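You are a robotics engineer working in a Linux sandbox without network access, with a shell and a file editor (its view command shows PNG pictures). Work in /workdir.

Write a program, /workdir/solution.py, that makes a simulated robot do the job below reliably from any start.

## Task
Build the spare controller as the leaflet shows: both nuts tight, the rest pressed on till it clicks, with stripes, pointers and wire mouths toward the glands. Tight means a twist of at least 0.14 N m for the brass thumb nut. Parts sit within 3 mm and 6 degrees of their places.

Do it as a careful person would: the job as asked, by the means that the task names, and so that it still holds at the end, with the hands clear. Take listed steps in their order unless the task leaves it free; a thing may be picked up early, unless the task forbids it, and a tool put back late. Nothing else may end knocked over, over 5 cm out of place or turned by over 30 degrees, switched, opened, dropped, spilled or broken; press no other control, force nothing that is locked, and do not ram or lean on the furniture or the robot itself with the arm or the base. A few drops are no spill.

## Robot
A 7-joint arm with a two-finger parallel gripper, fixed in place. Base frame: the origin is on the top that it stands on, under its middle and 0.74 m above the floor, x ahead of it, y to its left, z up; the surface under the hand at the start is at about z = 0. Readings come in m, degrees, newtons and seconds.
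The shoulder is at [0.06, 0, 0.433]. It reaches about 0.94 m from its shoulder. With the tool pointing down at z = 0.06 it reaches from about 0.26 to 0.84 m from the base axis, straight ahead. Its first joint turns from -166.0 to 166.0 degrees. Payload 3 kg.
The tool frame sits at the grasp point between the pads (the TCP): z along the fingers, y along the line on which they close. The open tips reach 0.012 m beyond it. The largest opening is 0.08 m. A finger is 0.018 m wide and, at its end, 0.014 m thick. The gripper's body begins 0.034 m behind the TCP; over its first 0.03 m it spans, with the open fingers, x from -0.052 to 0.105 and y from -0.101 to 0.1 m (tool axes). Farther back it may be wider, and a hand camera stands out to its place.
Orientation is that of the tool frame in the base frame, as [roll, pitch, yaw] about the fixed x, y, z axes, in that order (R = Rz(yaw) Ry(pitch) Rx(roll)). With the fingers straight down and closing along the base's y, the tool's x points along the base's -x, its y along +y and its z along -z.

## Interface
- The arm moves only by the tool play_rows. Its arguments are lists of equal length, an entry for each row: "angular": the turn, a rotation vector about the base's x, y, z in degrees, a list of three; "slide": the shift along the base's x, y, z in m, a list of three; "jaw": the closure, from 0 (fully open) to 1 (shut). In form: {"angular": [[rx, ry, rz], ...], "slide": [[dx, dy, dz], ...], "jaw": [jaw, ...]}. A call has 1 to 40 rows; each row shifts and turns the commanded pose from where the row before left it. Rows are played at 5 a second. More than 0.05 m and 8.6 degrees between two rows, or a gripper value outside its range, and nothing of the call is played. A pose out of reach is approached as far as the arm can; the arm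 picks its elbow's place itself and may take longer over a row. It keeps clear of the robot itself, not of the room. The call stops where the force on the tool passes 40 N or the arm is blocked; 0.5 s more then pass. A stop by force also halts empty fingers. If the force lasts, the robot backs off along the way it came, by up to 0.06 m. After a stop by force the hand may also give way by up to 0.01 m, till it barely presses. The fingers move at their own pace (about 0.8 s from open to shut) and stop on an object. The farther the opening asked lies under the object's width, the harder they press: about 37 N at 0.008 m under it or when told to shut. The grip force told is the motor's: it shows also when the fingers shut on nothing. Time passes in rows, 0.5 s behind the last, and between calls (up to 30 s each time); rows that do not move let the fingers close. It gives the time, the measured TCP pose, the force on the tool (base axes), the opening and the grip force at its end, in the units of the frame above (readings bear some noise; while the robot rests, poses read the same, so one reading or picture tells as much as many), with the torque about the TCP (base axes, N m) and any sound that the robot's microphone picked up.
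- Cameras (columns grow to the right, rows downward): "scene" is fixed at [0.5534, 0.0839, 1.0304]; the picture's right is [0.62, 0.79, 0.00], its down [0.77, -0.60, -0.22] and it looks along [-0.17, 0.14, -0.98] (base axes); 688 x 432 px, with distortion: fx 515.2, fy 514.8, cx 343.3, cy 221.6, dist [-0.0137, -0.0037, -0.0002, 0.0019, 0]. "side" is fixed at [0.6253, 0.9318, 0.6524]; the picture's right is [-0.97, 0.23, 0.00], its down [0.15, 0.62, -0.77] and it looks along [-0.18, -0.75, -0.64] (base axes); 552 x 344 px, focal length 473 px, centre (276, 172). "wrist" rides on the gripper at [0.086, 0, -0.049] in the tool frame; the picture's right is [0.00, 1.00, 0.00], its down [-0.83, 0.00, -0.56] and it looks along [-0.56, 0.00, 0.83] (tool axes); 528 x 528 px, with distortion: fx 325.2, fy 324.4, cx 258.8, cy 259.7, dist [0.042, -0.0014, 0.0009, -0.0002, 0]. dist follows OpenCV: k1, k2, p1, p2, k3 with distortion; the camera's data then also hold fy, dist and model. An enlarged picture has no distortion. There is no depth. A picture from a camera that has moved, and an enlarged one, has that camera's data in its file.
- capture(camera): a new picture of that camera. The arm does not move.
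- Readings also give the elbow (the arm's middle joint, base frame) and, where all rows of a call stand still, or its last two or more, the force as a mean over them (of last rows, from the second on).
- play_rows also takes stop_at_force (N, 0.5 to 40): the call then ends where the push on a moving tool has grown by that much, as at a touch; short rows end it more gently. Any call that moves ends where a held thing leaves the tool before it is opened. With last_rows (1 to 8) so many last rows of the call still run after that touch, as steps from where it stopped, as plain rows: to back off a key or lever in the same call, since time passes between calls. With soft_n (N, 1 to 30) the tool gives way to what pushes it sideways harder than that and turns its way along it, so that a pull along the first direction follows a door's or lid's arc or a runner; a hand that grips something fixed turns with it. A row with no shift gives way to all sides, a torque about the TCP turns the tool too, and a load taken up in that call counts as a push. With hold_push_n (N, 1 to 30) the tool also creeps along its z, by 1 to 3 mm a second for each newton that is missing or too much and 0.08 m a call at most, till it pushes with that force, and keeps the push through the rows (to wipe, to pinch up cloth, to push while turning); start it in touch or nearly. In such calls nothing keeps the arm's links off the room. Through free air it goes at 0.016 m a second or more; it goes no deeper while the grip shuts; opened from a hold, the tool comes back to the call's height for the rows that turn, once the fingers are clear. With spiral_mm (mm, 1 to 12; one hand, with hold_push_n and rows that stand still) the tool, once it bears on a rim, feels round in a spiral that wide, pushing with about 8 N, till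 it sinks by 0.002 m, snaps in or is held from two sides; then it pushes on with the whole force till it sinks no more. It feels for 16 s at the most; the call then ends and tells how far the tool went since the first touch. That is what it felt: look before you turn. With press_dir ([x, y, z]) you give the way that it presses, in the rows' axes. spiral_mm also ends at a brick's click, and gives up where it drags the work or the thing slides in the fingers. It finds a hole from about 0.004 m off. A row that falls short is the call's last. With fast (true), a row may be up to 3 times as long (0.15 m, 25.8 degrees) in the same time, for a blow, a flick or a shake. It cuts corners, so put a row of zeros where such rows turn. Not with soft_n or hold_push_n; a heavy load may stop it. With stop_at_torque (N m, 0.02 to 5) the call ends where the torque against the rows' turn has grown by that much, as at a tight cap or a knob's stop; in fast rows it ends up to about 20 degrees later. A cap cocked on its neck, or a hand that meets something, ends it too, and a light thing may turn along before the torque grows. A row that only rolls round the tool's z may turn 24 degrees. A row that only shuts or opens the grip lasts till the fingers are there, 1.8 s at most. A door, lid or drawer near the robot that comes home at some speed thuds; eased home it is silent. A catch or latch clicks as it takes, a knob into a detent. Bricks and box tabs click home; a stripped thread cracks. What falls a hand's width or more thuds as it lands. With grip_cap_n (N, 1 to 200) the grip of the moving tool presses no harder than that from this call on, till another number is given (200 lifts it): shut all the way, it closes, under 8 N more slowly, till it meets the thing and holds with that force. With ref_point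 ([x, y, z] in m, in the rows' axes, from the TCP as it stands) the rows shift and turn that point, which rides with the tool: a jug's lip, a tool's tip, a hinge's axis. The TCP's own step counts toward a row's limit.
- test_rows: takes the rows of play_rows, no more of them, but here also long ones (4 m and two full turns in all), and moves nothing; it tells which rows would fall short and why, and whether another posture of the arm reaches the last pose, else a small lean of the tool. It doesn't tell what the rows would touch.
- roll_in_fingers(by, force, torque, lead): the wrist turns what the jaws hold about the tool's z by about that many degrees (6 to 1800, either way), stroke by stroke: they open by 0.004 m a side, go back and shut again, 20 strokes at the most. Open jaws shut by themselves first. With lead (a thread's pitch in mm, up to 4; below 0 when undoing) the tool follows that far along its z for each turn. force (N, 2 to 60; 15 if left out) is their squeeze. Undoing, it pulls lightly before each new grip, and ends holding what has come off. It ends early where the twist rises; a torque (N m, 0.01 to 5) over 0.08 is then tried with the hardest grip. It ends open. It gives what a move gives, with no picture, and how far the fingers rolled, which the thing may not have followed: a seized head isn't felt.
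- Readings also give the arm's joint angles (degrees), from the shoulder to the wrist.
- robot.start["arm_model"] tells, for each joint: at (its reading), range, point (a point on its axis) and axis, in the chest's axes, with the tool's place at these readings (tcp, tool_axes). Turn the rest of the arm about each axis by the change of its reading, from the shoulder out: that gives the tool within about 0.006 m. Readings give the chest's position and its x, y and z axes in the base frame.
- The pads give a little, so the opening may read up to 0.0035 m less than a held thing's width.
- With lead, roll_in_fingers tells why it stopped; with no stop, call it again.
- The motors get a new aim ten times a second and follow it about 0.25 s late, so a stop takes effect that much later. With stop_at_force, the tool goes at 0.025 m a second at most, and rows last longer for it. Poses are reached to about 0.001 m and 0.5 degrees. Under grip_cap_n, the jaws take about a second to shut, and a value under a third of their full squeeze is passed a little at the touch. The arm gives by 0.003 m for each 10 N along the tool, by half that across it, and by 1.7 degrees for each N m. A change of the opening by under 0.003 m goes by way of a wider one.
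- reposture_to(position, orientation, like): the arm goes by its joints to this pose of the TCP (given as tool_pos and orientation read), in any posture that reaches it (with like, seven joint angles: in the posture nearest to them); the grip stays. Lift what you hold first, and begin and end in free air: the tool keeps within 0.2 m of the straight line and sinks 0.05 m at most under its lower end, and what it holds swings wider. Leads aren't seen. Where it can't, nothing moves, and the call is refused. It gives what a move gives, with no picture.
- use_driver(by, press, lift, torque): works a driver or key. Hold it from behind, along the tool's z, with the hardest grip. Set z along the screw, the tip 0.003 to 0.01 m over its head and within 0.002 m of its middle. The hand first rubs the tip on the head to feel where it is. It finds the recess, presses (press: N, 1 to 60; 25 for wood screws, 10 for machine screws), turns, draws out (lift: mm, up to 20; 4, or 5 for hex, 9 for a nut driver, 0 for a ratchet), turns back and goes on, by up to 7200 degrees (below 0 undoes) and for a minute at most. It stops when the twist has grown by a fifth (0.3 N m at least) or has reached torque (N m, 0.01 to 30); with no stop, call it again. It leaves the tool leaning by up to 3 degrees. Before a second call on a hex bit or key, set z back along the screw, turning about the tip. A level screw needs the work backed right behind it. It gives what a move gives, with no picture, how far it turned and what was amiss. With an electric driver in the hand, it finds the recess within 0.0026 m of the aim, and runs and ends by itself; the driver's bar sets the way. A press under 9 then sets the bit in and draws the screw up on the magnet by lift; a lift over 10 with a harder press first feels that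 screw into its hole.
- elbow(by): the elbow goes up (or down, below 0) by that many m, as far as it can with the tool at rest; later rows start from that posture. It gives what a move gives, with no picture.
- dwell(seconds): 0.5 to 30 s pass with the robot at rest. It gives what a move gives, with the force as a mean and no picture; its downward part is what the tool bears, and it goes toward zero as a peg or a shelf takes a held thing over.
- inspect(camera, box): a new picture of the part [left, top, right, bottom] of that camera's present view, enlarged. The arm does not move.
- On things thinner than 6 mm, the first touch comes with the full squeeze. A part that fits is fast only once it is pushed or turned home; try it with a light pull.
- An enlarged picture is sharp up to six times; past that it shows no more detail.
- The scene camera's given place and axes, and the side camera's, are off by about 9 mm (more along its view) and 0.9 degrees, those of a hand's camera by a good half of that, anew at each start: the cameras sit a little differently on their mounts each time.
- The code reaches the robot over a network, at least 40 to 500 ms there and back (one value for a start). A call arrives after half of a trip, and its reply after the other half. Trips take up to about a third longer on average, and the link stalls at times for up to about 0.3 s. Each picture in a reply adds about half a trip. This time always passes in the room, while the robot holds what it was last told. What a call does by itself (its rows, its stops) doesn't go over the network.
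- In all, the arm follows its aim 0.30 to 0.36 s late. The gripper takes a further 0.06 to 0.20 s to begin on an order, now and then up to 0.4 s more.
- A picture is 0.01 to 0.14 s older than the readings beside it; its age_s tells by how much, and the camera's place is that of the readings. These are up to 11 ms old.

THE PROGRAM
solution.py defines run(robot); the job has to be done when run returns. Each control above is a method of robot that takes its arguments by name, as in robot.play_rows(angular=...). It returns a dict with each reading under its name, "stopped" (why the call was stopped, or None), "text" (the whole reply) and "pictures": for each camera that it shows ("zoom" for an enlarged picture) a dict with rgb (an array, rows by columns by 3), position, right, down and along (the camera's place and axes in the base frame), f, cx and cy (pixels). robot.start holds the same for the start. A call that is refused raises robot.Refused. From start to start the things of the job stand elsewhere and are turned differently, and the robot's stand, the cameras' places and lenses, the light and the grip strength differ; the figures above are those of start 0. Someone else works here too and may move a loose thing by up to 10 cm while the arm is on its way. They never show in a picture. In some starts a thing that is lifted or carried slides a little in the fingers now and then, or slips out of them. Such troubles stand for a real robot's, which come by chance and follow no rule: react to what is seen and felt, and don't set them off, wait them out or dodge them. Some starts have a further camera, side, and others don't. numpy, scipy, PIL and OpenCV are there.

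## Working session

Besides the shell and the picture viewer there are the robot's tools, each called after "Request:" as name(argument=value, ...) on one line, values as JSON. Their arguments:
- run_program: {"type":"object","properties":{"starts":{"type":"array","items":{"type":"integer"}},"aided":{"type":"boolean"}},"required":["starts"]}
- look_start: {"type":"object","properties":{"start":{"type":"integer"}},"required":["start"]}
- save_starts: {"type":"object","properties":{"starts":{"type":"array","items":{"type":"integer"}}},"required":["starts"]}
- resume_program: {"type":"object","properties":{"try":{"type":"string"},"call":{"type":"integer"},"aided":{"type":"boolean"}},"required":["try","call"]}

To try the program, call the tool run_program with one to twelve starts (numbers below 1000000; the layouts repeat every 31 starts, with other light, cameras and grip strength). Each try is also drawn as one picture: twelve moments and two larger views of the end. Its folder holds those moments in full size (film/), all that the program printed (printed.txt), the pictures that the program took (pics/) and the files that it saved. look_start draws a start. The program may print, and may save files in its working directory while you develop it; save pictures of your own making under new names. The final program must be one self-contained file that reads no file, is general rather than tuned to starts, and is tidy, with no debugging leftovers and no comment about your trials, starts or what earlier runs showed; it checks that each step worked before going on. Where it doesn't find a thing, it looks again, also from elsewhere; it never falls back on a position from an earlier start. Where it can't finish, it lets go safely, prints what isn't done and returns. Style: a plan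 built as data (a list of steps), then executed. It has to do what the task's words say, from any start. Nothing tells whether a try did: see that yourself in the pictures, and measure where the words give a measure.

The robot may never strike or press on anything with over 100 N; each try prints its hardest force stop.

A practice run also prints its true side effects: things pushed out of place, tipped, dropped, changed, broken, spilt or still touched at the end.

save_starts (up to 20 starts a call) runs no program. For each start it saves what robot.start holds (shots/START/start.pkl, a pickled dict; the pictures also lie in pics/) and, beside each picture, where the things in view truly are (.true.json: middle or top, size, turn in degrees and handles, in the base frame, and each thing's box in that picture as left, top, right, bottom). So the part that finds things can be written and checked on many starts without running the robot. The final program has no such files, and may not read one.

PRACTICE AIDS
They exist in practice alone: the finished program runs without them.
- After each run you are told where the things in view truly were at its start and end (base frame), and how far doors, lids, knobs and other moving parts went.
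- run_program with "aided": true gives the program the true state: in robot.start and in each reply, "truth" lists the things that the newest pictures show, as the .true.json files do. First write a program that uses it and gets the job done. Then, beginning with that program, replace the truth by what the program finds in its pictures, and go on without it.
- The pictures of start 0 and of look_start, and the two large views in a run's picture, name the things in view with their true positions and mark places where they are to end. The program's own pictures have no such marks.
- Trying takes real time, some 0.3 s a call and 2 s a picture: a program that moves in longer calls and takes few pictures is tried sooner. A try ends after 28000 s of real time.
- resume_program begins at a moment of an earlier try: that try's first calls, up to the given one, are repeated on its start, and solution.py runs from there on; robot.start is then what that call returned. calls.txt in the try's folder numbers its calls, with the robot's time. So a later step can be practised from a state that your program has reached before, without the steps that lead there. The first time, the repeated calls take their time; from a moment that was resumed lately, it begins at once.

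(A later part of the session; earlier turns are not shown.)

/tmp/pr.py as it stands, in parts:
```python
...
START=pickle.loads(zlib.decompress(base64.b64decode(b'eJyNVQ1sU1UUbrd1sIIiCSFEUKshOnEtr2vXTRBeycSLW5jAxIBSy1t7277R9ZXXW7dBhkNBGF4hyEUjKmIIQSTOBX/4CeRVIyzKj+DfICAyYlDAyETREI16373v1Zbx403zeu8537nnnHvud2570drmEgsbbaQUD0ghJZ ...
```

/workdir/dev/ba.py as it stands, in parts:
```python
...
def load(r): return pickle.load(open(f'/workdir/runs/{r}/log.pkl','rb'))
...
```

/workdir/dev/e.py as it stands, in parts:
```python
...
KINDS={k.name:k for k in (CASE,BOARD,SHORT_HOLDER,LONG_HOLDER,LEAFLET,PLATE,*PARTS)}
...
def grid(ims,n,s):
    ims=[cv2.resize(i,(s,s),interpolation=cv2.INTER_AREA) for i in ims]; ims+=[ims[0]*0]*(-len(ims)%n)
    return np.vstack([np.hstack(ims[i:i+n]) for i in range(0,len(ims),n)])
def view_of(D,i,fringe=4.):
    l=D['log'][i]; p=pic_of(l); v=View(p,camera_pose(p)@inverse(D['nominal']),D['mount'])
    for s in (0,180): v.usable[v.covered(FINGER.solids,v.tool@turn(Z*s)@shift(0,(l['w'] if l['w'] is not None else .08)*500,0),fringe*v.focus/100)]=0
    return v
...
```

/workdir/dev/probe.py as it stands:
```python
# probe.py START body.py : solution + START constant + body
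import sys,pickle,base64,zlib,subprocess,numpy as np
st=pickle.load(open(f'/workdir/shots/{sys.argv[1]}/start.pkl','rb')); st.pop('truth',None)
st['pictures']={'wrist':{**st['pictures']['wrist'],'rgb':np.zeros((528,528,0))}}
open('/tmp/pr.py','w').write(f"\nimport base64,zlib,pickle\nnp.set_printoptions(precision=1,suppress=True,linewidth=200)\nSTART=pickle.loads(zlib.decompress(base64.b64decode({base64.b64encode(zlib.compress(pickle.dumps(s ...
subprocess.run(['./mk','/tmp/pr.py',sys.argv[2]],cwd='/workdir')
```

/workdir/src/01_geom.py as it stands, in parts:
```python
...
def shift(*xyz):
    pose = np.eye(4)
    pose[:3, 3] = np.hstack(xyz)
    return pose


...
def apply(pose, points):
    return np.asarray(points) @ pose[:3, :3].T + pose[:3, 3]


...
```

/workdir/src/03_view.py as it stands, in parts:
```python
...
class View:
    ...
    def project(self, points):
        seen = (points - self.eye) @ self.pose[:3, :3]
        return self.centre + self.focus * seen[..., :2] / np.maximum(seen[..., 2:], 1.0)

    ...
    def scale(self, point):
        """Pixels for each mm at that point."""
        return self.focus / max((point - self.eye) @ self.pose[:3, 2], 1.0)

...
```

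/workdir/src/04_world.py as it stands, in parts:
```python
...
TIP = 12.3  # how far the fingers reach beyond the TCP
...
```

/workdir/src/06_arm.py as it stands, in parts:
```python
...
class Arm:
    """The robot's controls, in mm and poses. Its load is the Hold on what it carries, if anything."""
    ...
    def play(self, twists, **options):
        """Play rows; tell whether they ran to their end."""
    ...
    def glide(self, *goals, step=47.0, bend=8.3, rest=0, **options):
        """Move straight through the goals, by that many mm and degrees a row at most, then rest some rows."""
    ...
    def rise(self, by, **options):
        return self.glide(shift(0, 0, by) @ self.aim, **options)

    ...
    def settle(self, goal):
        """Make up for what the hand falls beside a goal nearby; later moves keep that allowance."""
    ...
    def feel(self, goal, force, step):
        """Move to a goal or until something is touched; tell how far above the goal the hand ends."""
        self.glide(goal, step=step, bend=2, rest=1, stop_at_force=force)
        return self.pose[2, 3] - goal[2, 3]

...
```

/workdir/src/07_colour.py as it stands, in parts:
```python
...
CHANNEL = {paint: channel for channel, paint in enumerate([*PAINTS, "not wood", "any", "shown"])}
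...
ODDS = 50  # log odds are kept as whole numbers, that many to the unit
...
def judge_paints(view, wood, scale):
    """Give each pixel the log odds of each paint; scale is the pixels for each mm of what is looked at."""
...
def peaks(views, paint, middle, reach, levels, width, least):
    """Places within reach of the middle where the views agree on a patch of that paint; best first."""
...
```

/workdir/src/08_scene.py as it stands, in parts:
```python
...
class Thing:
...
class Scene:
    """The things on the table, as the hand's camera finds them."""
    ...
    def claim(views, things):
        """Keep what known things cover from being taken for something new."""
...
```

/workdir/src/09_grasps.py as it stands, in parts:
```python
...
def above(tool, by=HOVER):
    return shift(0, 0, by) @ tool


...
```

```bash
cd /workdir; grep -n -A26 "^def peaks" src/07_colour.py; grep -B9 "study black \[863. 176" runs/041_start137/full.txt | cut -c1-130; cat dev/pic.py; cat > /tmp/b.py <<'E'
class Wrap:
    def __init__(s,r): s.r=r; s.Refused=r.Refused; s.start={**START,**{k:v for k,v in r.start.items() if k!='pictures'}}
    def __getattr__(s,n):
        def f(**k):
            r=getattr(s.r,n)(**k)
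            print(n,r['t'],r['tool_pos'],r['contact_force'],r['stopped'],[(t['centre'],t['tilt']) for t in r.get('truth',[]) if 'knob' in t['name'] and t['centre'][0]>.7]); return r
        return f
def run(robot):
    arm=Arm(Wrap(robot)); arm.jaw=1.0
    arm.rise(6); d=np.array([853.6,183.9,0])-apply(arm.pose,[-9,0,TIP])*(1,1,0); print(d); way=np.array([-.707,.707,0])
    g=shift(d)@arm.aim; arm.glide(g,step=3,rest=2); arm.settle(g); arm.feel(above(g,-10),3,1)
    arm.play(arm.STILL.repeat(6,0),hold_push_n=5,press_dir=[0,0,-1])
    for _ in range(5): arm.glide(shift(way*6)@arm.aim,step=1.5,hold_push_n=5,press_dir=[0,0,-1],stop_at_force=25)
    arm.aim=arm.pose; arm.rise(60,step=6)
E
python3 dev/probe.py 137 /tmp/b.py
```

```text
143:def peaks(views, paint, middle, reach, levels, width, least):
144-    """Places within reach of the middle where the views agree on a patch of that paint; best first."""
145-    step = width / 4
146-    corner, cells = np.asarray(middle[:2]) - reach, int(2 * reach / step) + 1
147-    sums = np.zeros((len(levels), cells, cells, 2), np.float32)
148-    for view in views:
149-        box = (2 * round(0.35 * width * view.focus / view.range) + 1,) * 2
150-        odds = cv2.blur(cv2.blur(np.maximum(view.paint_odds[..., CHANNEL[paint]] / np.float32(ODDS), -1), box), box)
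151-        image = np.dstack([odds * view.usable, view.usable]).astype(np.float32)
152-        for total, level in zip(sums, levels):
153-            grid = view.lens @ view.pose[:3, :3].T @ np.c_[X * step, Y * step, np.r_[corner, level] - view.eye]
154-            total += cv2.warpPerspective(image, grid, (cells, cells), flags=cv2.INTER_LINEAR | cv2.WARP_INVERSE_MAP)
155-    strengths = (sums[..., 0] - 0.5) / (sums[..., 1] + 0.5)
156-    strength = cv2.GaussianBlur(strengths.max(0), (0, 0), 0.7)
157-    rows, columns = np.nonzero((strength == cv2.dilate(strength, np.ones((7, 7)))) & (strength > least))
158-    found = [(strength[r, c], np.r_[corner + (c * step, r * step), levels[strengths[:, r, c].argmax()]])
159-             for r, c in zip(rows, columns)]
160-    return sorted(found, key=lambda peak: -peak[0])
161-
162-
163-@functools.cache
164-def with_surround(kind):
165-    """A flat thing's shape on a patch of bare table."""
166-    shape = kind.shape
167-    patches = [oblong(*shape.middle[:2], *(shape.high - shape.low)[:2] + wider) for wider in (24, 0)]
168-    return Shape(shape.solids + [mark(patches[0], 0.1, "wood"), mark(patches[1], 0.12, "any")])
169-
84 162 study/go 7  [187.1 225.1 182.1] t20 F[0.5, -0.5, 0.0] w80.2  ## J[35, -4, 26, 168, 4, 36, -182] T[-0.02, 0.0, 0.02] g0.1
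85 164 study/go reposture_to  [187.  225.1 183.1] t20 F[0.0, 0.3, -0.5] w80.2  ## J[58, -4, 3, 168, 1, 36, -180] T[-0.01, -0.03, -
>> study green [254. 140.  13.] 2-way plug [255. 141.  16.] t0 err [-0.   0.3  0.3] yaw -1 tilt 0/0 like 1.92 sup 0.36
87 167 study/go 8  [330.5 351.2 177.5] t0 F[-1.2, -0.2, 0.0] w80.2  ## J[52, 13, 1, 148, -1, 19, -187] T[0.02, 0.0, -0.02] g0.0
89 171 study/go 12  [468.  222.9 175.5] t20 F[0.6, 0.7, 0.0] w80.2  ## J[40, 22, -14, 130, 19, 48, -168] T[-0.02, -0.02, -0.01] g0
91 174 study/go 11  [363.6 237.  175.5] t20 F[0.0, -0.3, -0.1] w80.2  ## J[43, 8, -5, 154, 56, 25, -136] T[0.0, 0.0, -0.03] g0.1
>> study black [428. 320.   4.] knob [428. 320.   9.] t0 err [0.5 0.2 0.3] yaw 0 tilt 0/0 like 1.44 sup 0.46
93 179 study/go 16  [789.  243.6 179.8] t0 F[-0.3, 0.1, 0.8] w80.2  ## J[36, 63, -30, 63, 30, 61, -54] T[0.02, -0.03, -0.06] g0.0
94 181 study/go reposture_to  [789.2 242.7 179.7] t0 F[0.7, 0.4, 0.6] w80.2  ## J[18, 59, 1, 64, -1, 57, -41] T[0.01, 0.0, 0.0] g0
>> study black [863. 176.   4.] None sup None
--
148 280 survey_site/go reposture_to  [373.5 -39.7 367.6] t20 F[0.8, 0.8, 0.2] w80.2  ## J[-10, -25, -1, 152, 6, 72, 16] T[-0.01, -
150 284 survey_site/go 12  [521.3 112.7 361.1] t0 F[0.4, -0.4, 0.4] w80.2  ## J[6, -7, 8, 138, 1, 49, -17] T[0.04, 0.03, -0.04] g0
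152 287 survey_site/go 12  [637.5 275.8 367.3] t20 F[0.1, 0.6, -0.2] w80.2  ## J[18, 26, 16, 92, -24, 76, -49] T[0.01, 0.0, 0.01] 
154 293 survey_site/go 24  [ 203.3 -208.9  366.8] t20 F[0.0, 0.9, -0.9] w80.2  ## J[-32, -40, -18, 161, -17, 78, -8] T[-0.03, 0.0,
156 296 survey_site/go 7  [291.3 -59.2 367.8] t20 F[-0.5, -0.7, -0.6] w80.2  ## J[-16, -41, -2, 163, 3, 78, 12] T[0.03, -0.01, -0.
158 301 survey_site/go 19  [600.9 365.6 361.1] t0 F[-0.1, -0.1, 0.9] w80.2  ## J[11, 24, 26, 99, -12, 60, 71] T[-0.01, 0.02, -0.01
159 302 survey_site/go reposture_to  [602.2 364.6 361.1] t0 F[-0.7, 0.0, 0.2] w80.2  ## J[33, 22, 1, 99, 0, 59, 64] T[-0.01, 0.03,
161 307 survey_site/go 16  [755.  284.1 361.6] t0 F[0.9, -0.1, 0.2] w80.2  ## J[15, 42, 11, 67, -8, 72, -34] T[-0.03, 0.01, -0.02]
163 310 study/go 8  [789.4 242.3 177.9] t0 F[-0.4, 0.3, -0.3] w80.2  ## J[13, 60, 9, 64, -9, 57, -38] T[0.01, 0.01, 0.01] g0.0
>> study black [863. 176.   4.] None sup None
# pic.py RUN:n,n,... RUN:n ...  -> /tmp/p.png ; overlays the believed load / things
from e import *
ims=[]; plain='-p' in sys.argv; size=int(os.environ.get('S',400)); cols=int(os.environ.get('C',4))
for a in [a for a in sys.argv[1:] if ':' in a]:
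    r,ns=a.split(':'); D=load(r)
    for n in ns.split(','):
        lo,hi=(n.split('-')*2)[:2]
        for i,l in enumerate(D['log']):
            if int(lo)<=l['n']<=int(hi):
                v=view_of(D,i); items=[]
                if not plain:
                    if l['load'] and 'examine' in l['tag']: items=[(KINDS[l['load'][0]].shape,v.tool@l['load'][1])]
                    else: items=[(KINDS[k].shape,p) for k,p in l['things'] if KINDS[k] in PARTS and v.shows(p[:3,3]) or k=="case" and "-c" in sys.argv]
                im=draw(v,items); im=cv2.resize(im,(size,size),interpolation=cv2.INTER_AREA); cv2.putText(im,f"{r[-3:]} {l['n']} {l['tag'][-20:]}",(3,14),0,.5,(0,255,255),1); ims.append(im)
cv2.imwrite('/tmp/p.png',grid(ims,cols,size))
```

Request:
resume_program(try="041_start106", call=134)

```text
start 106: the program ran to its end; ended at 274 s after 11 calls; force stops 0; side effects: none; picture: runs/042_start106/film.png
truly, at the start (base frame, m): circuit board middle [0.702, 0.42, 0.013], turned 5.0 degrees; capacitor middle [0.632, 0.157, 0.02], turned 134.0 degrees; capacitor middle [0.368, 0.272, 0.011], turned 94.0 degrees; relay middle [0.578, 0.056, 0.009], turned -131.0 degrees; blade fuse middle [0.554, 0.038, 0.004], turned -39.0 degrees; two-way terminal plug middle [0.255, 0.141, 0.012], turned 102.0 degrees; three-way terminal plug middle [0.355, 0.18, 0.012], turned 31.0 degrees; four-way terminal plug middle [0.466, -0.125, 0.012], turned -139.0 degrees; control knob middle [0.428, 0.32, 0.009], turned 105.0 degrees; control knob middle [0.861, 0.177, 0.009], turned 179.0 degrees; brass thumb nut middle [0.653, 0.113, 0.01], turned 82.0 degrees; brass thumb nut middle [0.569, -0.01, 0.01], turned 27.0 degrees
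truly, at the end (base frame, m): circuit board middle [0.702, 0.42, 0.013], turned 5.0 degrees; capacitor middle [0.632, 0.157, 0.02], turned 134.0 degrees; capacitor middle [0.368, 0.272, 0.011], turned 94.0 degrees; relay middle [0.578, 0.056, 0.009], turned -131.0 degrees; blade fuse middle [0.554, 0.038, 0.004], turned -39.0 degrees; two-way terminal plug middle [0.255, 0.141, 0.012], turned 102.0 degrees; three-way terminal plug middle [0.355, 0.18, 0.012], turned 31.0 degrees; four-way terminal plug middle [0.466, -0.125, 0.012], turned -139.0 degrees; control knob middle [0.428, 0.32, 0.009], turned 105.0 degrees; control knob middle [0.857, 0.182, 0.008], turned -139.0 degrees; brass thumb nut middle [0.653, 0.113, 0.01], turned 82.0 degrees; brass thumb nut middle [0.569, -0.01, 0.01], turned 27.0 degrees; leaflet middle [0.727, -0.035, 0.133], turned -135.0 degrees
play_rows 255.3 [0.8401, 0.1836, 0.0353] [0.1, 0.6, -0.3] None []
[10.8  2.8  0. ]
play_rows 257.3 [0.8504, 0.1863, 0.0355] [-0.1, -0.7, 0.0] None []
play_rows 258.5 [0.8517, 0.1869, 0.0354] [0.2, 0.5, -0.1] None []
play_rows 261.0 [0.8516, 0.1876, 0.0299] [0.4, 1.0, 0.7] stopped in row 10: the force on the tool changed by as much as was asked; the commanded pose now lies on the row's line, as far along as the tool got []
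play_rows 263.0 [0.8524, 0.1884, 0.0298] [-1.6, 0.0, 5.0] None []
play_rows 264.6 [0.8483, 0.1919, 0.0307] [0.2, -2.2, 7.9] None []
play_rows 266.2 [0.8424, 0.1974, 0.0298] [-2.1, 0.9, 3.8] None []
play_rows 267.8 [0.8381, 0.2001, 0.0262] [-0.5, -0.5, 0.7] None []
play_rows 269.3 [0.8337, 0.2049, 0.018] [0.5, 0.5, -0.5] None []
play_rows 270.9 [0.832, 0.2068, 0.0145] [3.4, -3.9, 7.2] None []
play_rows 273.7 [0.8296, 0.2091, 0.0704] [0.8, 0.4, 1.0] None []
```

```bash
cd /workdir; grep -E "drag|flat circuit|confirm circ|grasp circ" runs/036_start128/full.txt | grep -v "/go" | cut -c1-260 | head -40; export OMP_NUM_THREADS=1; S=350 C=4 python3 dev/pic.py 041_start137:95,164 041_start106:120-128,168-177
```

```text
>> flat circuit board 0.54 err [-0.6 -1.8  0. ] yaw 0 tilt 0/0
>> grasp circuit board [121. 277.  13.] 3.4 lean 0 w 32 bite 8.8 spare 6.0 
>> confirm circuit board [ 0.2  0.8 -0.  -0.   0.  -1. ] 0.03 -1.52 err [-5.6 74.2  0. ] yaw -24 tilt 0/0
>> flat circuit board 0.24 err [ 0.1 -0.5 -0. ] yaw -0 tilt 0/0
>> flat circuit board 0.43 err [-0.1 -0.5  0. ] yaw -0 tilt 0/0
>> grasp circuit board [127. 202.  13.] inf False
>> confirm circuit board [-0.1 -0.4  0.   0.  -0.   0. ] 0.39 2.13 err [-0.2 -0.9  0. ] yaw -0 tilt 0/0
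51 363 drag 1 {'grip_cap_n': 200} [190.1 235.7  75.9] t25 F[0.1, -0.2, 1.0] w0.0  ## J[84, 25, -16, 159, -6, 20, -15] T[0.0, -0.01, 0.01] g20.2
52 367 drag/come_down 14 {'stop_at_force': 5} [189.  237.3  25.2] t25 F[0.2, 0.2, -0.5] w0.0  ## J[81, 37, -12, 154, -5, 14, -15] T[0.0, -0.02, 0.02] g19.8
54 370 drag 14 {'stop_at_force': 3} [189.9 237.2  16.9] t25 F[-1.2, 0.3, 1.6] w0.0 stopped in row 10: the force on the tool changed by as much as was asked; the commanded pose now lies on the row's line, as far along as the tool got ## J[81, 38, -12, 153, -5, 
55 378 drag 33 {'hold_push_n': 4, 'press_dir': [0, 0, -1], 'stop_at_force': 15} [207.2 299.9  16.5] t25 F[0.4, -1.1, 3.5] w0.0  ## J[80, 40, -10, 143, -5, 22, -15] T[0.02, 0.09, 0.03] g20.2
56 380 drag 10  [207.2 300.3  76.7] t25 F[0.9, -1.0, 0.5] w0.0  ## J[81, 28, -12, 148, -7, 29, -15] T[-0.02, 0.04, -0.03] g20.1
>> flat circuit board 0.47 err [-0.  -1.7  0. ] yaw -0 tilt 0/0
>> flat circuit board 0.47 err [ 0.2 -1.2  0. ] yaw -0 tilt 0/0
>> grasp circuit board [138. 233.  13.] inf False
>> confirm circuit board [-0.7  0.4  0.  -0.   0.  -0.1] 0.45 2.12 err [-0.4 -0.8  0. ] yaw -0 tilt 0/0
74 413 drag 1 {'grip_cap_n': 200} [202.4 265.4  74.5] t0 F[-0.5, 0.1, 0.3] w0.0  ## J[63, 28, -2, 165, -4, -13, -160] T[0.04, 0.01, 0.01] g19.8
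75 416 drag/come_down 14 {'stop_at_force': 5} [202.7 266.1  21.7] t0 F[0.2, -0.3, 0.3] w0.0  ## J[64, 41, -2, 159, -4, -20, -159] T[0.01, -0.03, -0.01] g19.6
77 420 drag 15 {'stop_at_force': 3} [202.6 265.   14.3] t0 F[0.6, 0.1, 0.2] w0.0 stopped in row 11: the force on the tool changed by as much as was asked; the commanded pose now lies on the row's line, as far along as the tool got ## J[64, 43, -2, 158, -4, -21
78 422 drag 32 {'hold_push_n': 4, 'press_dir': [0, 0, -1], 'stop_at_force': 15} [202.5 267.8  14.5] t0 F[-0.2, 0.0, 0.2] w0.0 stopped in row 4: the force on the tool changed by as much as was asked; the commanded pose now lies on the row's line, as far along a
79 424 drag 10  [202.4 266.7  75. ] t0 F[-1.0, 0.4, 0.4] w0.0  ## J[64, 28, -3, 165, -6, -13, -158] T[-0.01, 0.01, 0.01] g19.9
>> flat circuit board 0.51 err [ 0.  -1.3  0. ] yaw 0 tilt 0/0
>> flat circuit board 0.48 err [ 0.2 -1.4 -0. ] yaw 0 tilt 0/0
>> grasp circuit board [138. 235.  13.] inf False
>> confirm circuit board [ 0.   0.3  0.  -0.   0.  -0. ] 0.39 2.06 err [ 0.2 -1.1  0. ] yaw 0 tilt 0/0
98 460 drag 1 {'grip_cap_n': 200} [202.9 268.1  73.4] t0 F[-1.6, -0.3, 0.2] w0.0  ## J[67, 28, -10, 164, -22, -13, -100] T[-0.01, 0.01, 0.02] g19.4
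99 464 drag/come_down 14 {'stop_at_force': 5} [202.4 268.1  21.9] t0 F[-0.6, 0.3, -0.4] w0.0  ## J[69, 41, -10, 158, -20, -20, -100] T[0.02, 0.0, 0.01] g19.8
101 468 drag 15 {'stop_at_force': 3} [202.4 267.   14.4] t0 F[0.1, 1.1, 0.8] w0.0 stopped in row 12: the force on the tool changed by as much as was asked; the commanded pose now lies on the row's line, as far along as the tool got ## J[68, 43, -9, 158, -18, -
102 469 drag 32 {'hold_push_n': 4, 'press_dir': [0, 0, -1], 'stop_at_force': 15} [201.9 273.8  14.6] t0 F[-0.8, 0.2, 1.1] w0.0 stopped in row 5: the force on the tool changed by as much as was asked; the commanded pose now lies on the row's line, as far along 
103 472 drag 10  [201.4 272.7  74.6] t0 F[0.1, 0.2, 0.0] w0.0  ## J[67, 28, -9, 164, -20, -13, -102] T[0.02, -0.03, 0.01] g19.4
>> flat circuit board 0.48 err [ 0.3 -1.7 -0. ] yaw 0 tilt 0/0
>> flat circuit board 0.47 err [-0.1 -1.3  0. ] yaw 0 tilt 0/0
>> grasp circuit board [138. 237.  13.] inf False
>> confirm circuit board [ 0.2 -0.4  0.  -0.  -0.  -0. ] 0.49 2.11 err [ 0.1 -1.6  0. ] yaw 0 tilt 0/0
121 506 drag 1 {'grip_cap_n': 200} [195.4 282.9  73.6] t0 F[-0.3, 0.0, 0.0] w0.0  ## J[65, 28, -2, 163, -5, -11, -37] T[0.02, 0.02, -0.02] g19.9
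122 509 drag/come_down 14 {'stop_at_force': 5} [195.3 281.7  22.1] t0 F[-1.1, 0.1, -1.1] w0.0  ## J[65, 40, -2, 158, -5, -18, -37] T[0.02, 0.0, -0.02] g19.6
123 512 drag 14 {'stop_at_force': 3} [195.6 282.3  14.4] t0 F[0.9, -0.1, 1.4] w0.0 stopped in row 11: the force on the tool changed by as much as was asked; the commanded pose now lies on the row's line, as far along as the tool got ## J[65, 42, -2, 157, -5, -
124 519 drag 32 {'hold_push_n': 4, 'press_dir': [0, 0, -1], 'stop_at_force': 15} [195.1 345.6  14.6] t0 F[-0.5, -1.6, 3.4] w0.0  ## J[68, 42, 0, 149, -3, -10, -34] T[0.03, 0.02, 0.02] g19.5
125 522 drag 10  [195.7 345.8  73. ] t0 F[0.0, -0.1, -0.7] w0.0  ## J[68, 29, 0, 154, -3, -4, -34] T[0.04, 0.01, 0.0] g19.7
>> flat circuit board 0.54 err [ 0.4 -1.7  0. ] yaw -0 tilt 0/0
```

View /tmp/p.png

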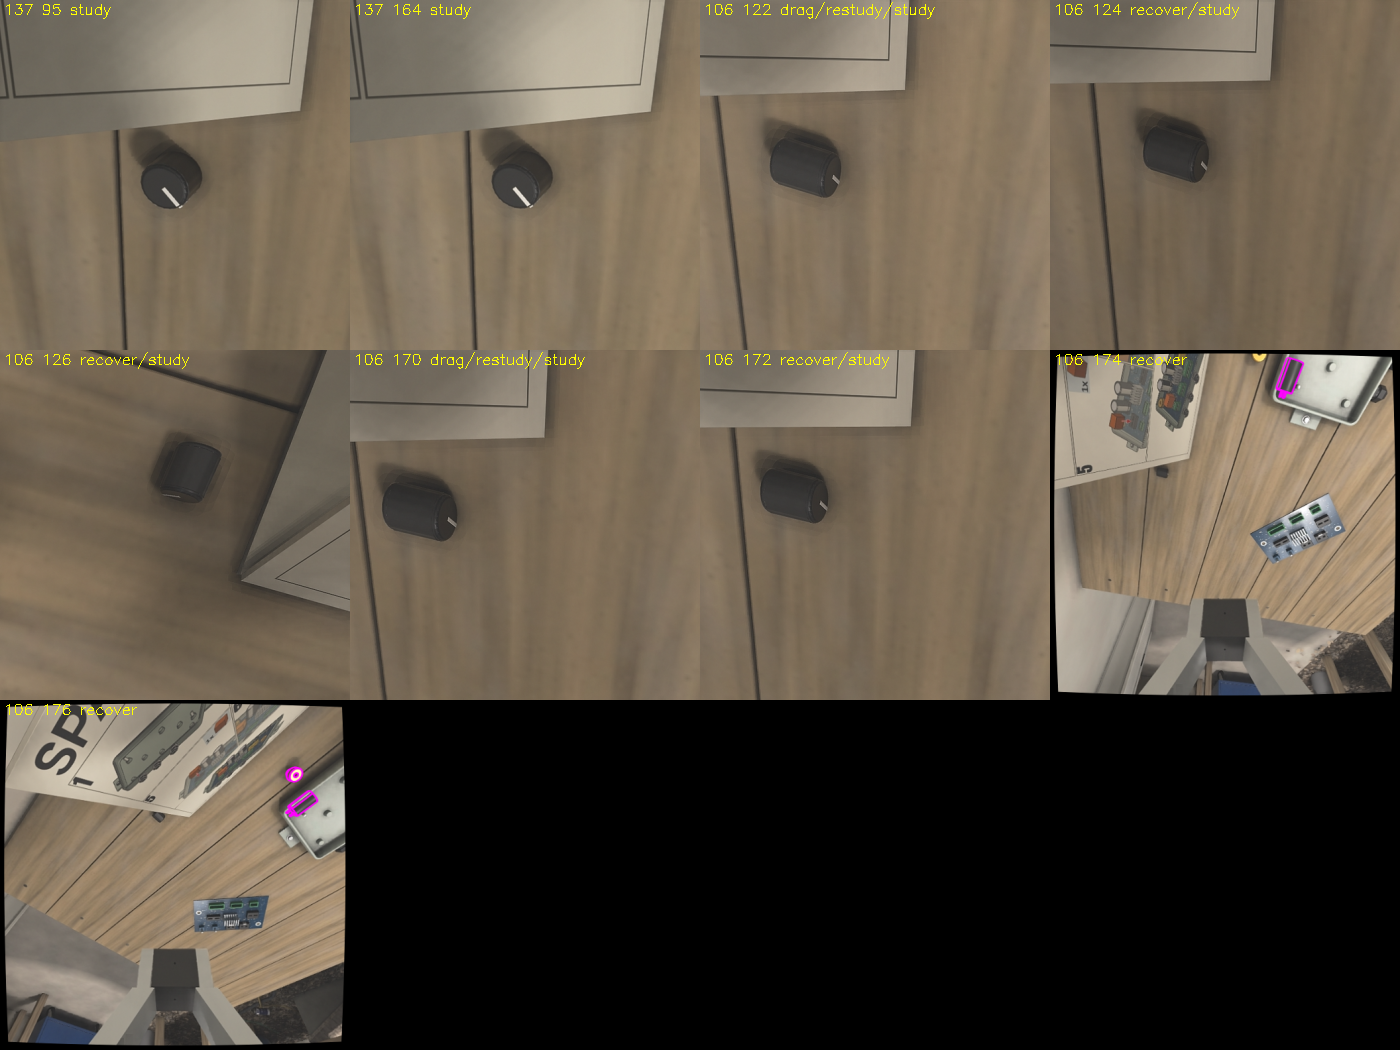

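```bash
cd /workdir; sed -n 1,100p src/07_colour.py; cd dev; cat > k8.py <<'E'
from e import *
ims=[]
for r,n in (('041_start137',95),('041_start106',122),('041_start106',124),('041_start106',126)):
    D=load(r); i=[i for i,l in enumerate(D['log']) if l['n']==n][0]; v=view_of(D,i); p=np.array([861,177,9.]) if n==95 else np.array([854,184,8.])
    judge_paints(v,D['wood'],v.scale(p)); o=v.paint_odds[...,CHANNEL['black']].copy(); u=v.project(p).astype(int)
    Scene.claim([v],[Thing(KINDS[k],q) for k,q in D['log'][i]['things']]); o2=v.paint_odds[...,CHANNEL['black']]
    print(r,n,D['wood'],np.median(v.rgb[u[1]-20:u[1]+20,u[0]-20:u[0]+20].reshape(-1,3),0),np.median(v.rgb.reshape(-1,3),0),np.median(o[u[1]-20:u[1]+20,u[0]-20:u[0]+20])/ODDS,np.median(o2[u[1]-20:u[1]+20,u[0]-20:u[0]+20])/ODDS,peaks([v],'black',p,36,Scene.LEVELS,12,-1)[:1])
    ims+=[v.rgb[...,::-1].copy()]+[np.dstack([np.uint8(np.clip(a/ODDS*60+128,0,255))]*3) for a in (o,o2)]
cv2.imwrite('/tmp/p.png',grid(ims,6,260))
E
python3 k8.py
```

```text
# ---------------------------------------------------------------- colours and the search for poses

# How each paint looks beside the table's wood, in logarithms of (red / green, green / blue, lightness):
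# the two ends of its range, its spread in hue and in lightness, and its share of a picture.
PAINTS = {
    "wood": ((0.025, 0.045, 0.1), (-0.03, -0.06, -0.3), 0.022, 0.2, 0.6),
    "paper": ((-0.03, -0.04, 0.1), (-0.06, -0.08, 0.1), 0.02, 0.3, 0.06),
    "pale": ((-0.14, -0.12, 0.2), (-0.125, -0.125, -0.2), 0.02, 0.2, 0.12),
    "grey": ((-0.09, -0.18, 0.1), (-0.085, -0.16, -0.15), 0.02, 0.2, 0.04),
    "black": ((-0.09, -0.15, -0.9), (-0.08, -0.15, -0.45), 0.03, 0.15, 0.01),
    "white": ((-0.085, -0.14, 0.4), (-0.085, -0.14, 0.8), 0.03, 0.2, 0.005),
    "steel": ((-0.09, -0.14, 0.4), (-0.02, -0.04, -0.05), 0.04, 0.25, 0.005),
    "blue": ((-0.45, -0.42, -0.55), (-0.19, -0.26, -0.25), 0.04, 0.4, 0.03),
    "green": ((-0.62, 0.19, 0.0), (-0.28, 0.0, 0.0), 0.04, 0.45, 0.005),
    "yellow": ((0.02, 1.0, 0.2), (-0.03, 0.4, 0.2), 0.05, 0.45, 0.003),
    "brass": ((0.14, 0.5, 0.0), (0.1, 0.22, 0.0), 0.04, 0.45, 0.003),
    "orange": ((0.43, 0.53, 0.0), (0.27, 0.1, 0.0), 0.04, 0.45, 0.003),
}
CHANNEL = {paint: channel for channel, paint in enumerate([*PAINTS, "not wood", "any", "shown"])}
TONE_LOW, TONE_STEP, TONE_COUNTS = np.array([-0.9, -0.7, -1.6]), np.array([0.01, 0.0125, 0.1]), (160, 180, 30)
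ODDS = 50  # log odds are kept as whole numbers, that many to the unit


def tones(rgb):
    red, green, blue = np.moveaxis(np.log(rgb + np.float32(4)), -1, 0)
    return np.stack([red - green, green - blue, (red + green + blue) / 3], -1)


def wood_hue(views):
    """The commonest warm hue in these views."""
    hues = np.concatenate([tones(view.blurred(2))[view.usable > 0][::7, :2] for view in views])
    warm = hues[hues.sum(1) > np.percentile(hues.sum(1), 55)]
    hue = np.median(warm, 0)
    for _ in range(5):
        hue = hues[np.linalg.norm(hues - hue, axis=1) < 0.05].mean(0)
    return hue


@functools.cache
def odds_table():
    """For each step of tone, the log odds of each channel."""
    table = np.zeros((*TONE_COUNTS, len(CHANNEL)), np.int8)
    for sheet, red in zip(table, range(TONE_COUNTS[0])):
        tone, densities = np.dstack([np.full(TONE_COUNTS[1:], red), *np.indices(TONE_COUNTS[1:])]) * TONE_STEP + TONE_LOW, []
        for one, other, hue_spread, light_spread, _ in PAINTS.values():
            spread = np.array([hue_spread, hue_spread, light_spread])
            off, span = (tone - one) / spread, np.subtract(other, one) / spread
            off -= np.clip(off @ span / (span @ span), 0, 1)[..., None] * span
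            volume = 15.7 * spread.prod() * (1 + np.linalg.norm(span) / 2.5)
            densities.append((1 + (off ** 2).sum(2) / 12) ** -7.5 / volume)
        overall = np.dstack(densities) @ [paint[-1] for paint in PAINTS.values()] + 0.02
        odds = np.minimum(np.log(np.dstack(densities) / overall[..., None] + 0.1), 2.3)
        sheet[:] = np.round(ODDS * np.dstack([odds, np.minimum(-0.7 - odds[..., 0], 1.2), 0 * overall, overall > 0]))
    return table


def judge_paints(view, wood, scale):
    """Give each pixel the log odds of each paint; scale is the pixels for each mm of what is looked at."""
    image = view.blurred(0.7)
    tone = tones(image)
    on_board = (tone[..., 0] < wood[0] - 0.17) & (tone[..., 1] < wood[1] - 0.21)  # which is darker than the wood
    coarse = cv2.resize(40 * (tone[..., 2] + np.float32(0.6) * on_board), None,
                        fx=0.25 / scale, fy=0.25 / scale, interpolation=cv2.INTER_AREA)
    around = cv2.medianBlur(np.pad(coarse.astype(np.uint8), 8, "reflect"), 17)[8:-8, 8:-8].astype(np.float32)
    tone[..., 2] -= cv2.resize(around, tuple(view.size)) / 40
    steps = np.clip((tone - np.r_[wood, 0] - TONE_LOW) / TONE_STEP + 0.5, 0, np.subtract(TONE_COUNTS, 1)).astype(int)
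    odds = odds_table()[steps[..., 0], steps[..., 1], steps[..., 2]]
    glare = (image > 247).any(2)
    odds[glare, :len(PAINTS)] = np.maximum(odds[glare, :len(PAINTS)], 0)
    odds[glare, CHANNEL["black"]], odds[glare, CHANNEL["not wood"]] = -ODDS, 0
    odds[view.usable == 0] = 0
    view.paint_odds, view.range = odds, view.focus / scale


def paint_scores(skin, poses, views, others=()):
    """How well the views' colours bear out a shape at each pose, for each of its samples.

    What the others (placed shapes) hide from a view doesn't count."""
    poses = np.asarray(poses)
    scores = np.zeros((len(poses), len(skin.points)), np.float32)
    points = np.float32(np.c_[skin.points, np.ones(len(skin.points))].T)
    for view in views:
        eyes = np.einsum("nji,nj->ni", poses[:, :3, :3], view.eye - poses[:, :3, 3])
        facing = np.maximum(0, np.float32(unit(eyes - skin.points.mean(0))) @ skin.normals.T)
        for (shape, place), n in itertools.product(others, range(len(poses))):
            back, front = inverse(place), np.flatnonzero(facing[n])
            lifted = apply(back @ poses[n], skin.points[front] + 0.2 * skin.normals[front])
            facing[n, front] *= ~shape.hides(lifted, apply(back, view.eye))
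        cameras = np.float32(view.lens @ (inverse(view.pose) @ poses)[:, :3]).transpose(1, 0, 2)
        across, down, depth = (cameras.reshape(-1, 4) @ points).reshape(3, len(poses), -1)
        near = 1 / np.maximum(depth, 1)
        columns, rows = (np.clip(one * near + 0.5, 0, int(most) - 1).astype(np.int32)
                         for one, most in zip((across, down), view.size))
        odds = view.paint_odds.take((rows * int(view.size[0]) + columns) * len(CHANNEL) + skin.channels)
        scores += facing * np.minimum(np.float32(view.range) * near, 1.3) ** 2 * odds
    return scores * (skin.area / ODDS / max(1, len(views)))


041_start137 95 [0.12 0.21] [60. 59. 57.] [126. 112.  92.] 2.3 0.0 [(np.float32(-0.33333334), array([825., 141.,   4.]))]
041_start106 122 [0.14 0.21] [63. 61. 60.] [134. 117.  96.] 2.3 0.0 [(np.float32(-0.13392203), array([851., 190.,  10.]))]
041_start106 124 [0.14 0.21] [53. 52. 51.] [117. 102.  83.] 2.3 0.0 [(np.float32(0.3775427), array([851., 190.,  10.]))]
041_start106 126 [0.14 0.21] [56. 54. 53.] [111.  98.  80.] 2.3 2.3 [(np.float32(1.1045154), array([857., 190.,  16.]))]
```

```bash
cd /workdir; sed -n 1,75p src/03_view.py; grep -n -A32 "^class Solid" src/01_geom.py
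```

```text
# ---------------------------------------------------------------- pictures and edge fitting

def camera_pose(picture):
    pose = shift(1000 * np.asarray(picture["position"]))
    axes = np.stack([picture[name] for name in ("right", "down", "along")], 1)
    pose[:3, :3] = Rotation.from_matrix(axes).as_matrix()
    return pose


class View:
    """One picture without distortion, taken from that tool pose by a camera on that mount."""

    def __init__(self, picture, tool, mount):
        self.rgb, self.focus = picture["rgb"], float(picture["f"])
        self.centre = np.array([picture["cx"], picture["cy"]], float)
        self.size = np.array(self.rgb.shape[1::-1])
        self.usable = np.full(self.rgb.shape[:2], 255, np.uint8)
        self.lens = np.array([[self.focus, 0, self.centre[0]], [0, self.focus, self.centre[1]], Z])
        if "dist" in picture:
            real = self.lens.copy()
            real[1, 1] = picture.get("fy", self.focus)
            self.rgb, self.usable = (cv2.undistort(image, real, np.asarray(picture["dist"], float), None, self.lens)
                                     for image in (self.rgb, self.usable))
        self.usable = cv2.erode(self.usable // 255, np.ones((7, 7), np.uint8), borderValue=0)
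        self.tool, self.pose = tool, tool @ mount
        self.paint_odds = self.range = None

    @property
    def eye(self):
        return self.pose[:3, 3]

    def project(self, points):
        seen = (points - self.eye) @ self.pose[:3, :3]
        return self.centre + self.focus * seen[..., :2] / np.maximum(seen[..., 2:], 1.0)

    def rays(self, pixels):
        pixels = (np.asarray(pixels, float) - self.centre) / self.focus
        return unit(np.concatenate([pixels, np.ones_like(pixels[..., :1])], -1) @ self.pose[:3, :3].T)

    def on_level(self, pixels, z):
        rays = self.rays(pixels)
        return self.eye + rays * (z - self.eye[2]) / np.minimum(rays[..., 2:], -1e-3)

    def read(self, image, points):
        """An image's values where the points appear; those beyond it get its border's."""
        columns, rows = np.moveaxis(np.clip(self.project(points) + 0.5, 0, self.size - 1).astype(int), -1, 0)
        return image[rows, columns]

    def shows(self, points):
        return self.read(self.usable, points) > 0

    def covered(self, solids, pose, grown=0):
        """The pixels that these solids cover, and so many more around them."""
        mask = np.zeros_like(self.usable)
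        for solid in solids:
            corners = apply(pose, solid.corners)
            if ((corners - self.eye) @ self.pose[:3, 2]).max() > 0:
                outline = np.clip(self.project(corners), -2e4, 2e4).round().astype(np.int32)
                cv2.fillConvexPoly(mask, cv2.convexHull(outline), 1)
        return cv2.dilate(mask, np.ones((2 * round(grown) + 1,) * 2, np.uint8)) > 0

    def scale(self, point):
        """Pixels for each mm at that point."""
        return self.focus / max((point - self.eye) @ self.pose[:3, 2], 1.0)

    def blurred(self, sigma):
        return self.blur_level(max(0, round(2 * np.log2(max(sigma, 0.1) / 0.7))))

    @functools.lru_cache(12)
    def blur_level(self, level):
        return cv2.GaussianBlur(self.rgb.astype(np.float32), (0, 0), 0.7 * 2 ** (level / 2))


73:class Solid:
74-    """A convex prism: an anticlockwise outline drawn from z0 to z1, then placed."""
75-
76-    def __init__(self, outline, z0, z1, paint, place=None, taper=1.0, bevel=0.0):
77-        outline = np.asarray(outline, float)
78-        count, middle = len(outline), outline.mean(0)
79-        low = np.c_[outline, np.full(count, z0)]
80-        high = np.c_[middle + (outline - middle) * taper, np.full(count, z1)]
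81-        self.corners = apply(np.eye(4) if place is None else place, np.r_[low, high])
82-        self.paint, self.bevel = paint, bevel
83-        self.shade = {"white": 1, "black": -1}.get(paint, 0) * (z1 - z0 < 0.1)  # of a mark against its face
84-        ring = [(i, (i + 1) % count) for i in range(count)]
85-        self.faces = [[i, j, j + count, i + count] for i, j in ring]
86-        self.faces += [list(range(count))[::-1], list(range(count, 2 * count))]
87-        a, b, c = (self.corners[[face[k] for face in self.faces]] for k in range(3))
88-        self.normals = unit(np.cross(b - a, c - b))
89-        self.offsets = (self.normals * a).sum(1)
90-        # Each edge: its two corners, then the two faces that meet in it.
91-        self.edges = np.array([edge for i, j in ring for edge in (
92-            (i, j, i, count), (i + count, j + count, i, count + 1), (j, j + count, i, j))])
93-
94-
95-def oblong(x, y, width, depth, radius=0.0):
96-    signs = np.array([(1, 1), (-1, 1), (-1, -1), (1, -1)])
97-    corners = (x, y) + signs * (width / 2 - radius, depth / 2 - radius)
98-    if not radius:
99-        return corners
100-    arcs = np.radians(90 * np.arange(4)[:, None] + np.linspace(0, 90, 5))
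101-    return (corners[:, None] + radius * np.stack([np.cos(arcs), np.sin(arcs)], -1)).reshape(-1, 2)
102-
103-
104-def circle(x, y, diameter, sides=24):
105-    around = np.radians(np.arange(sides) * 360 / sides)
```

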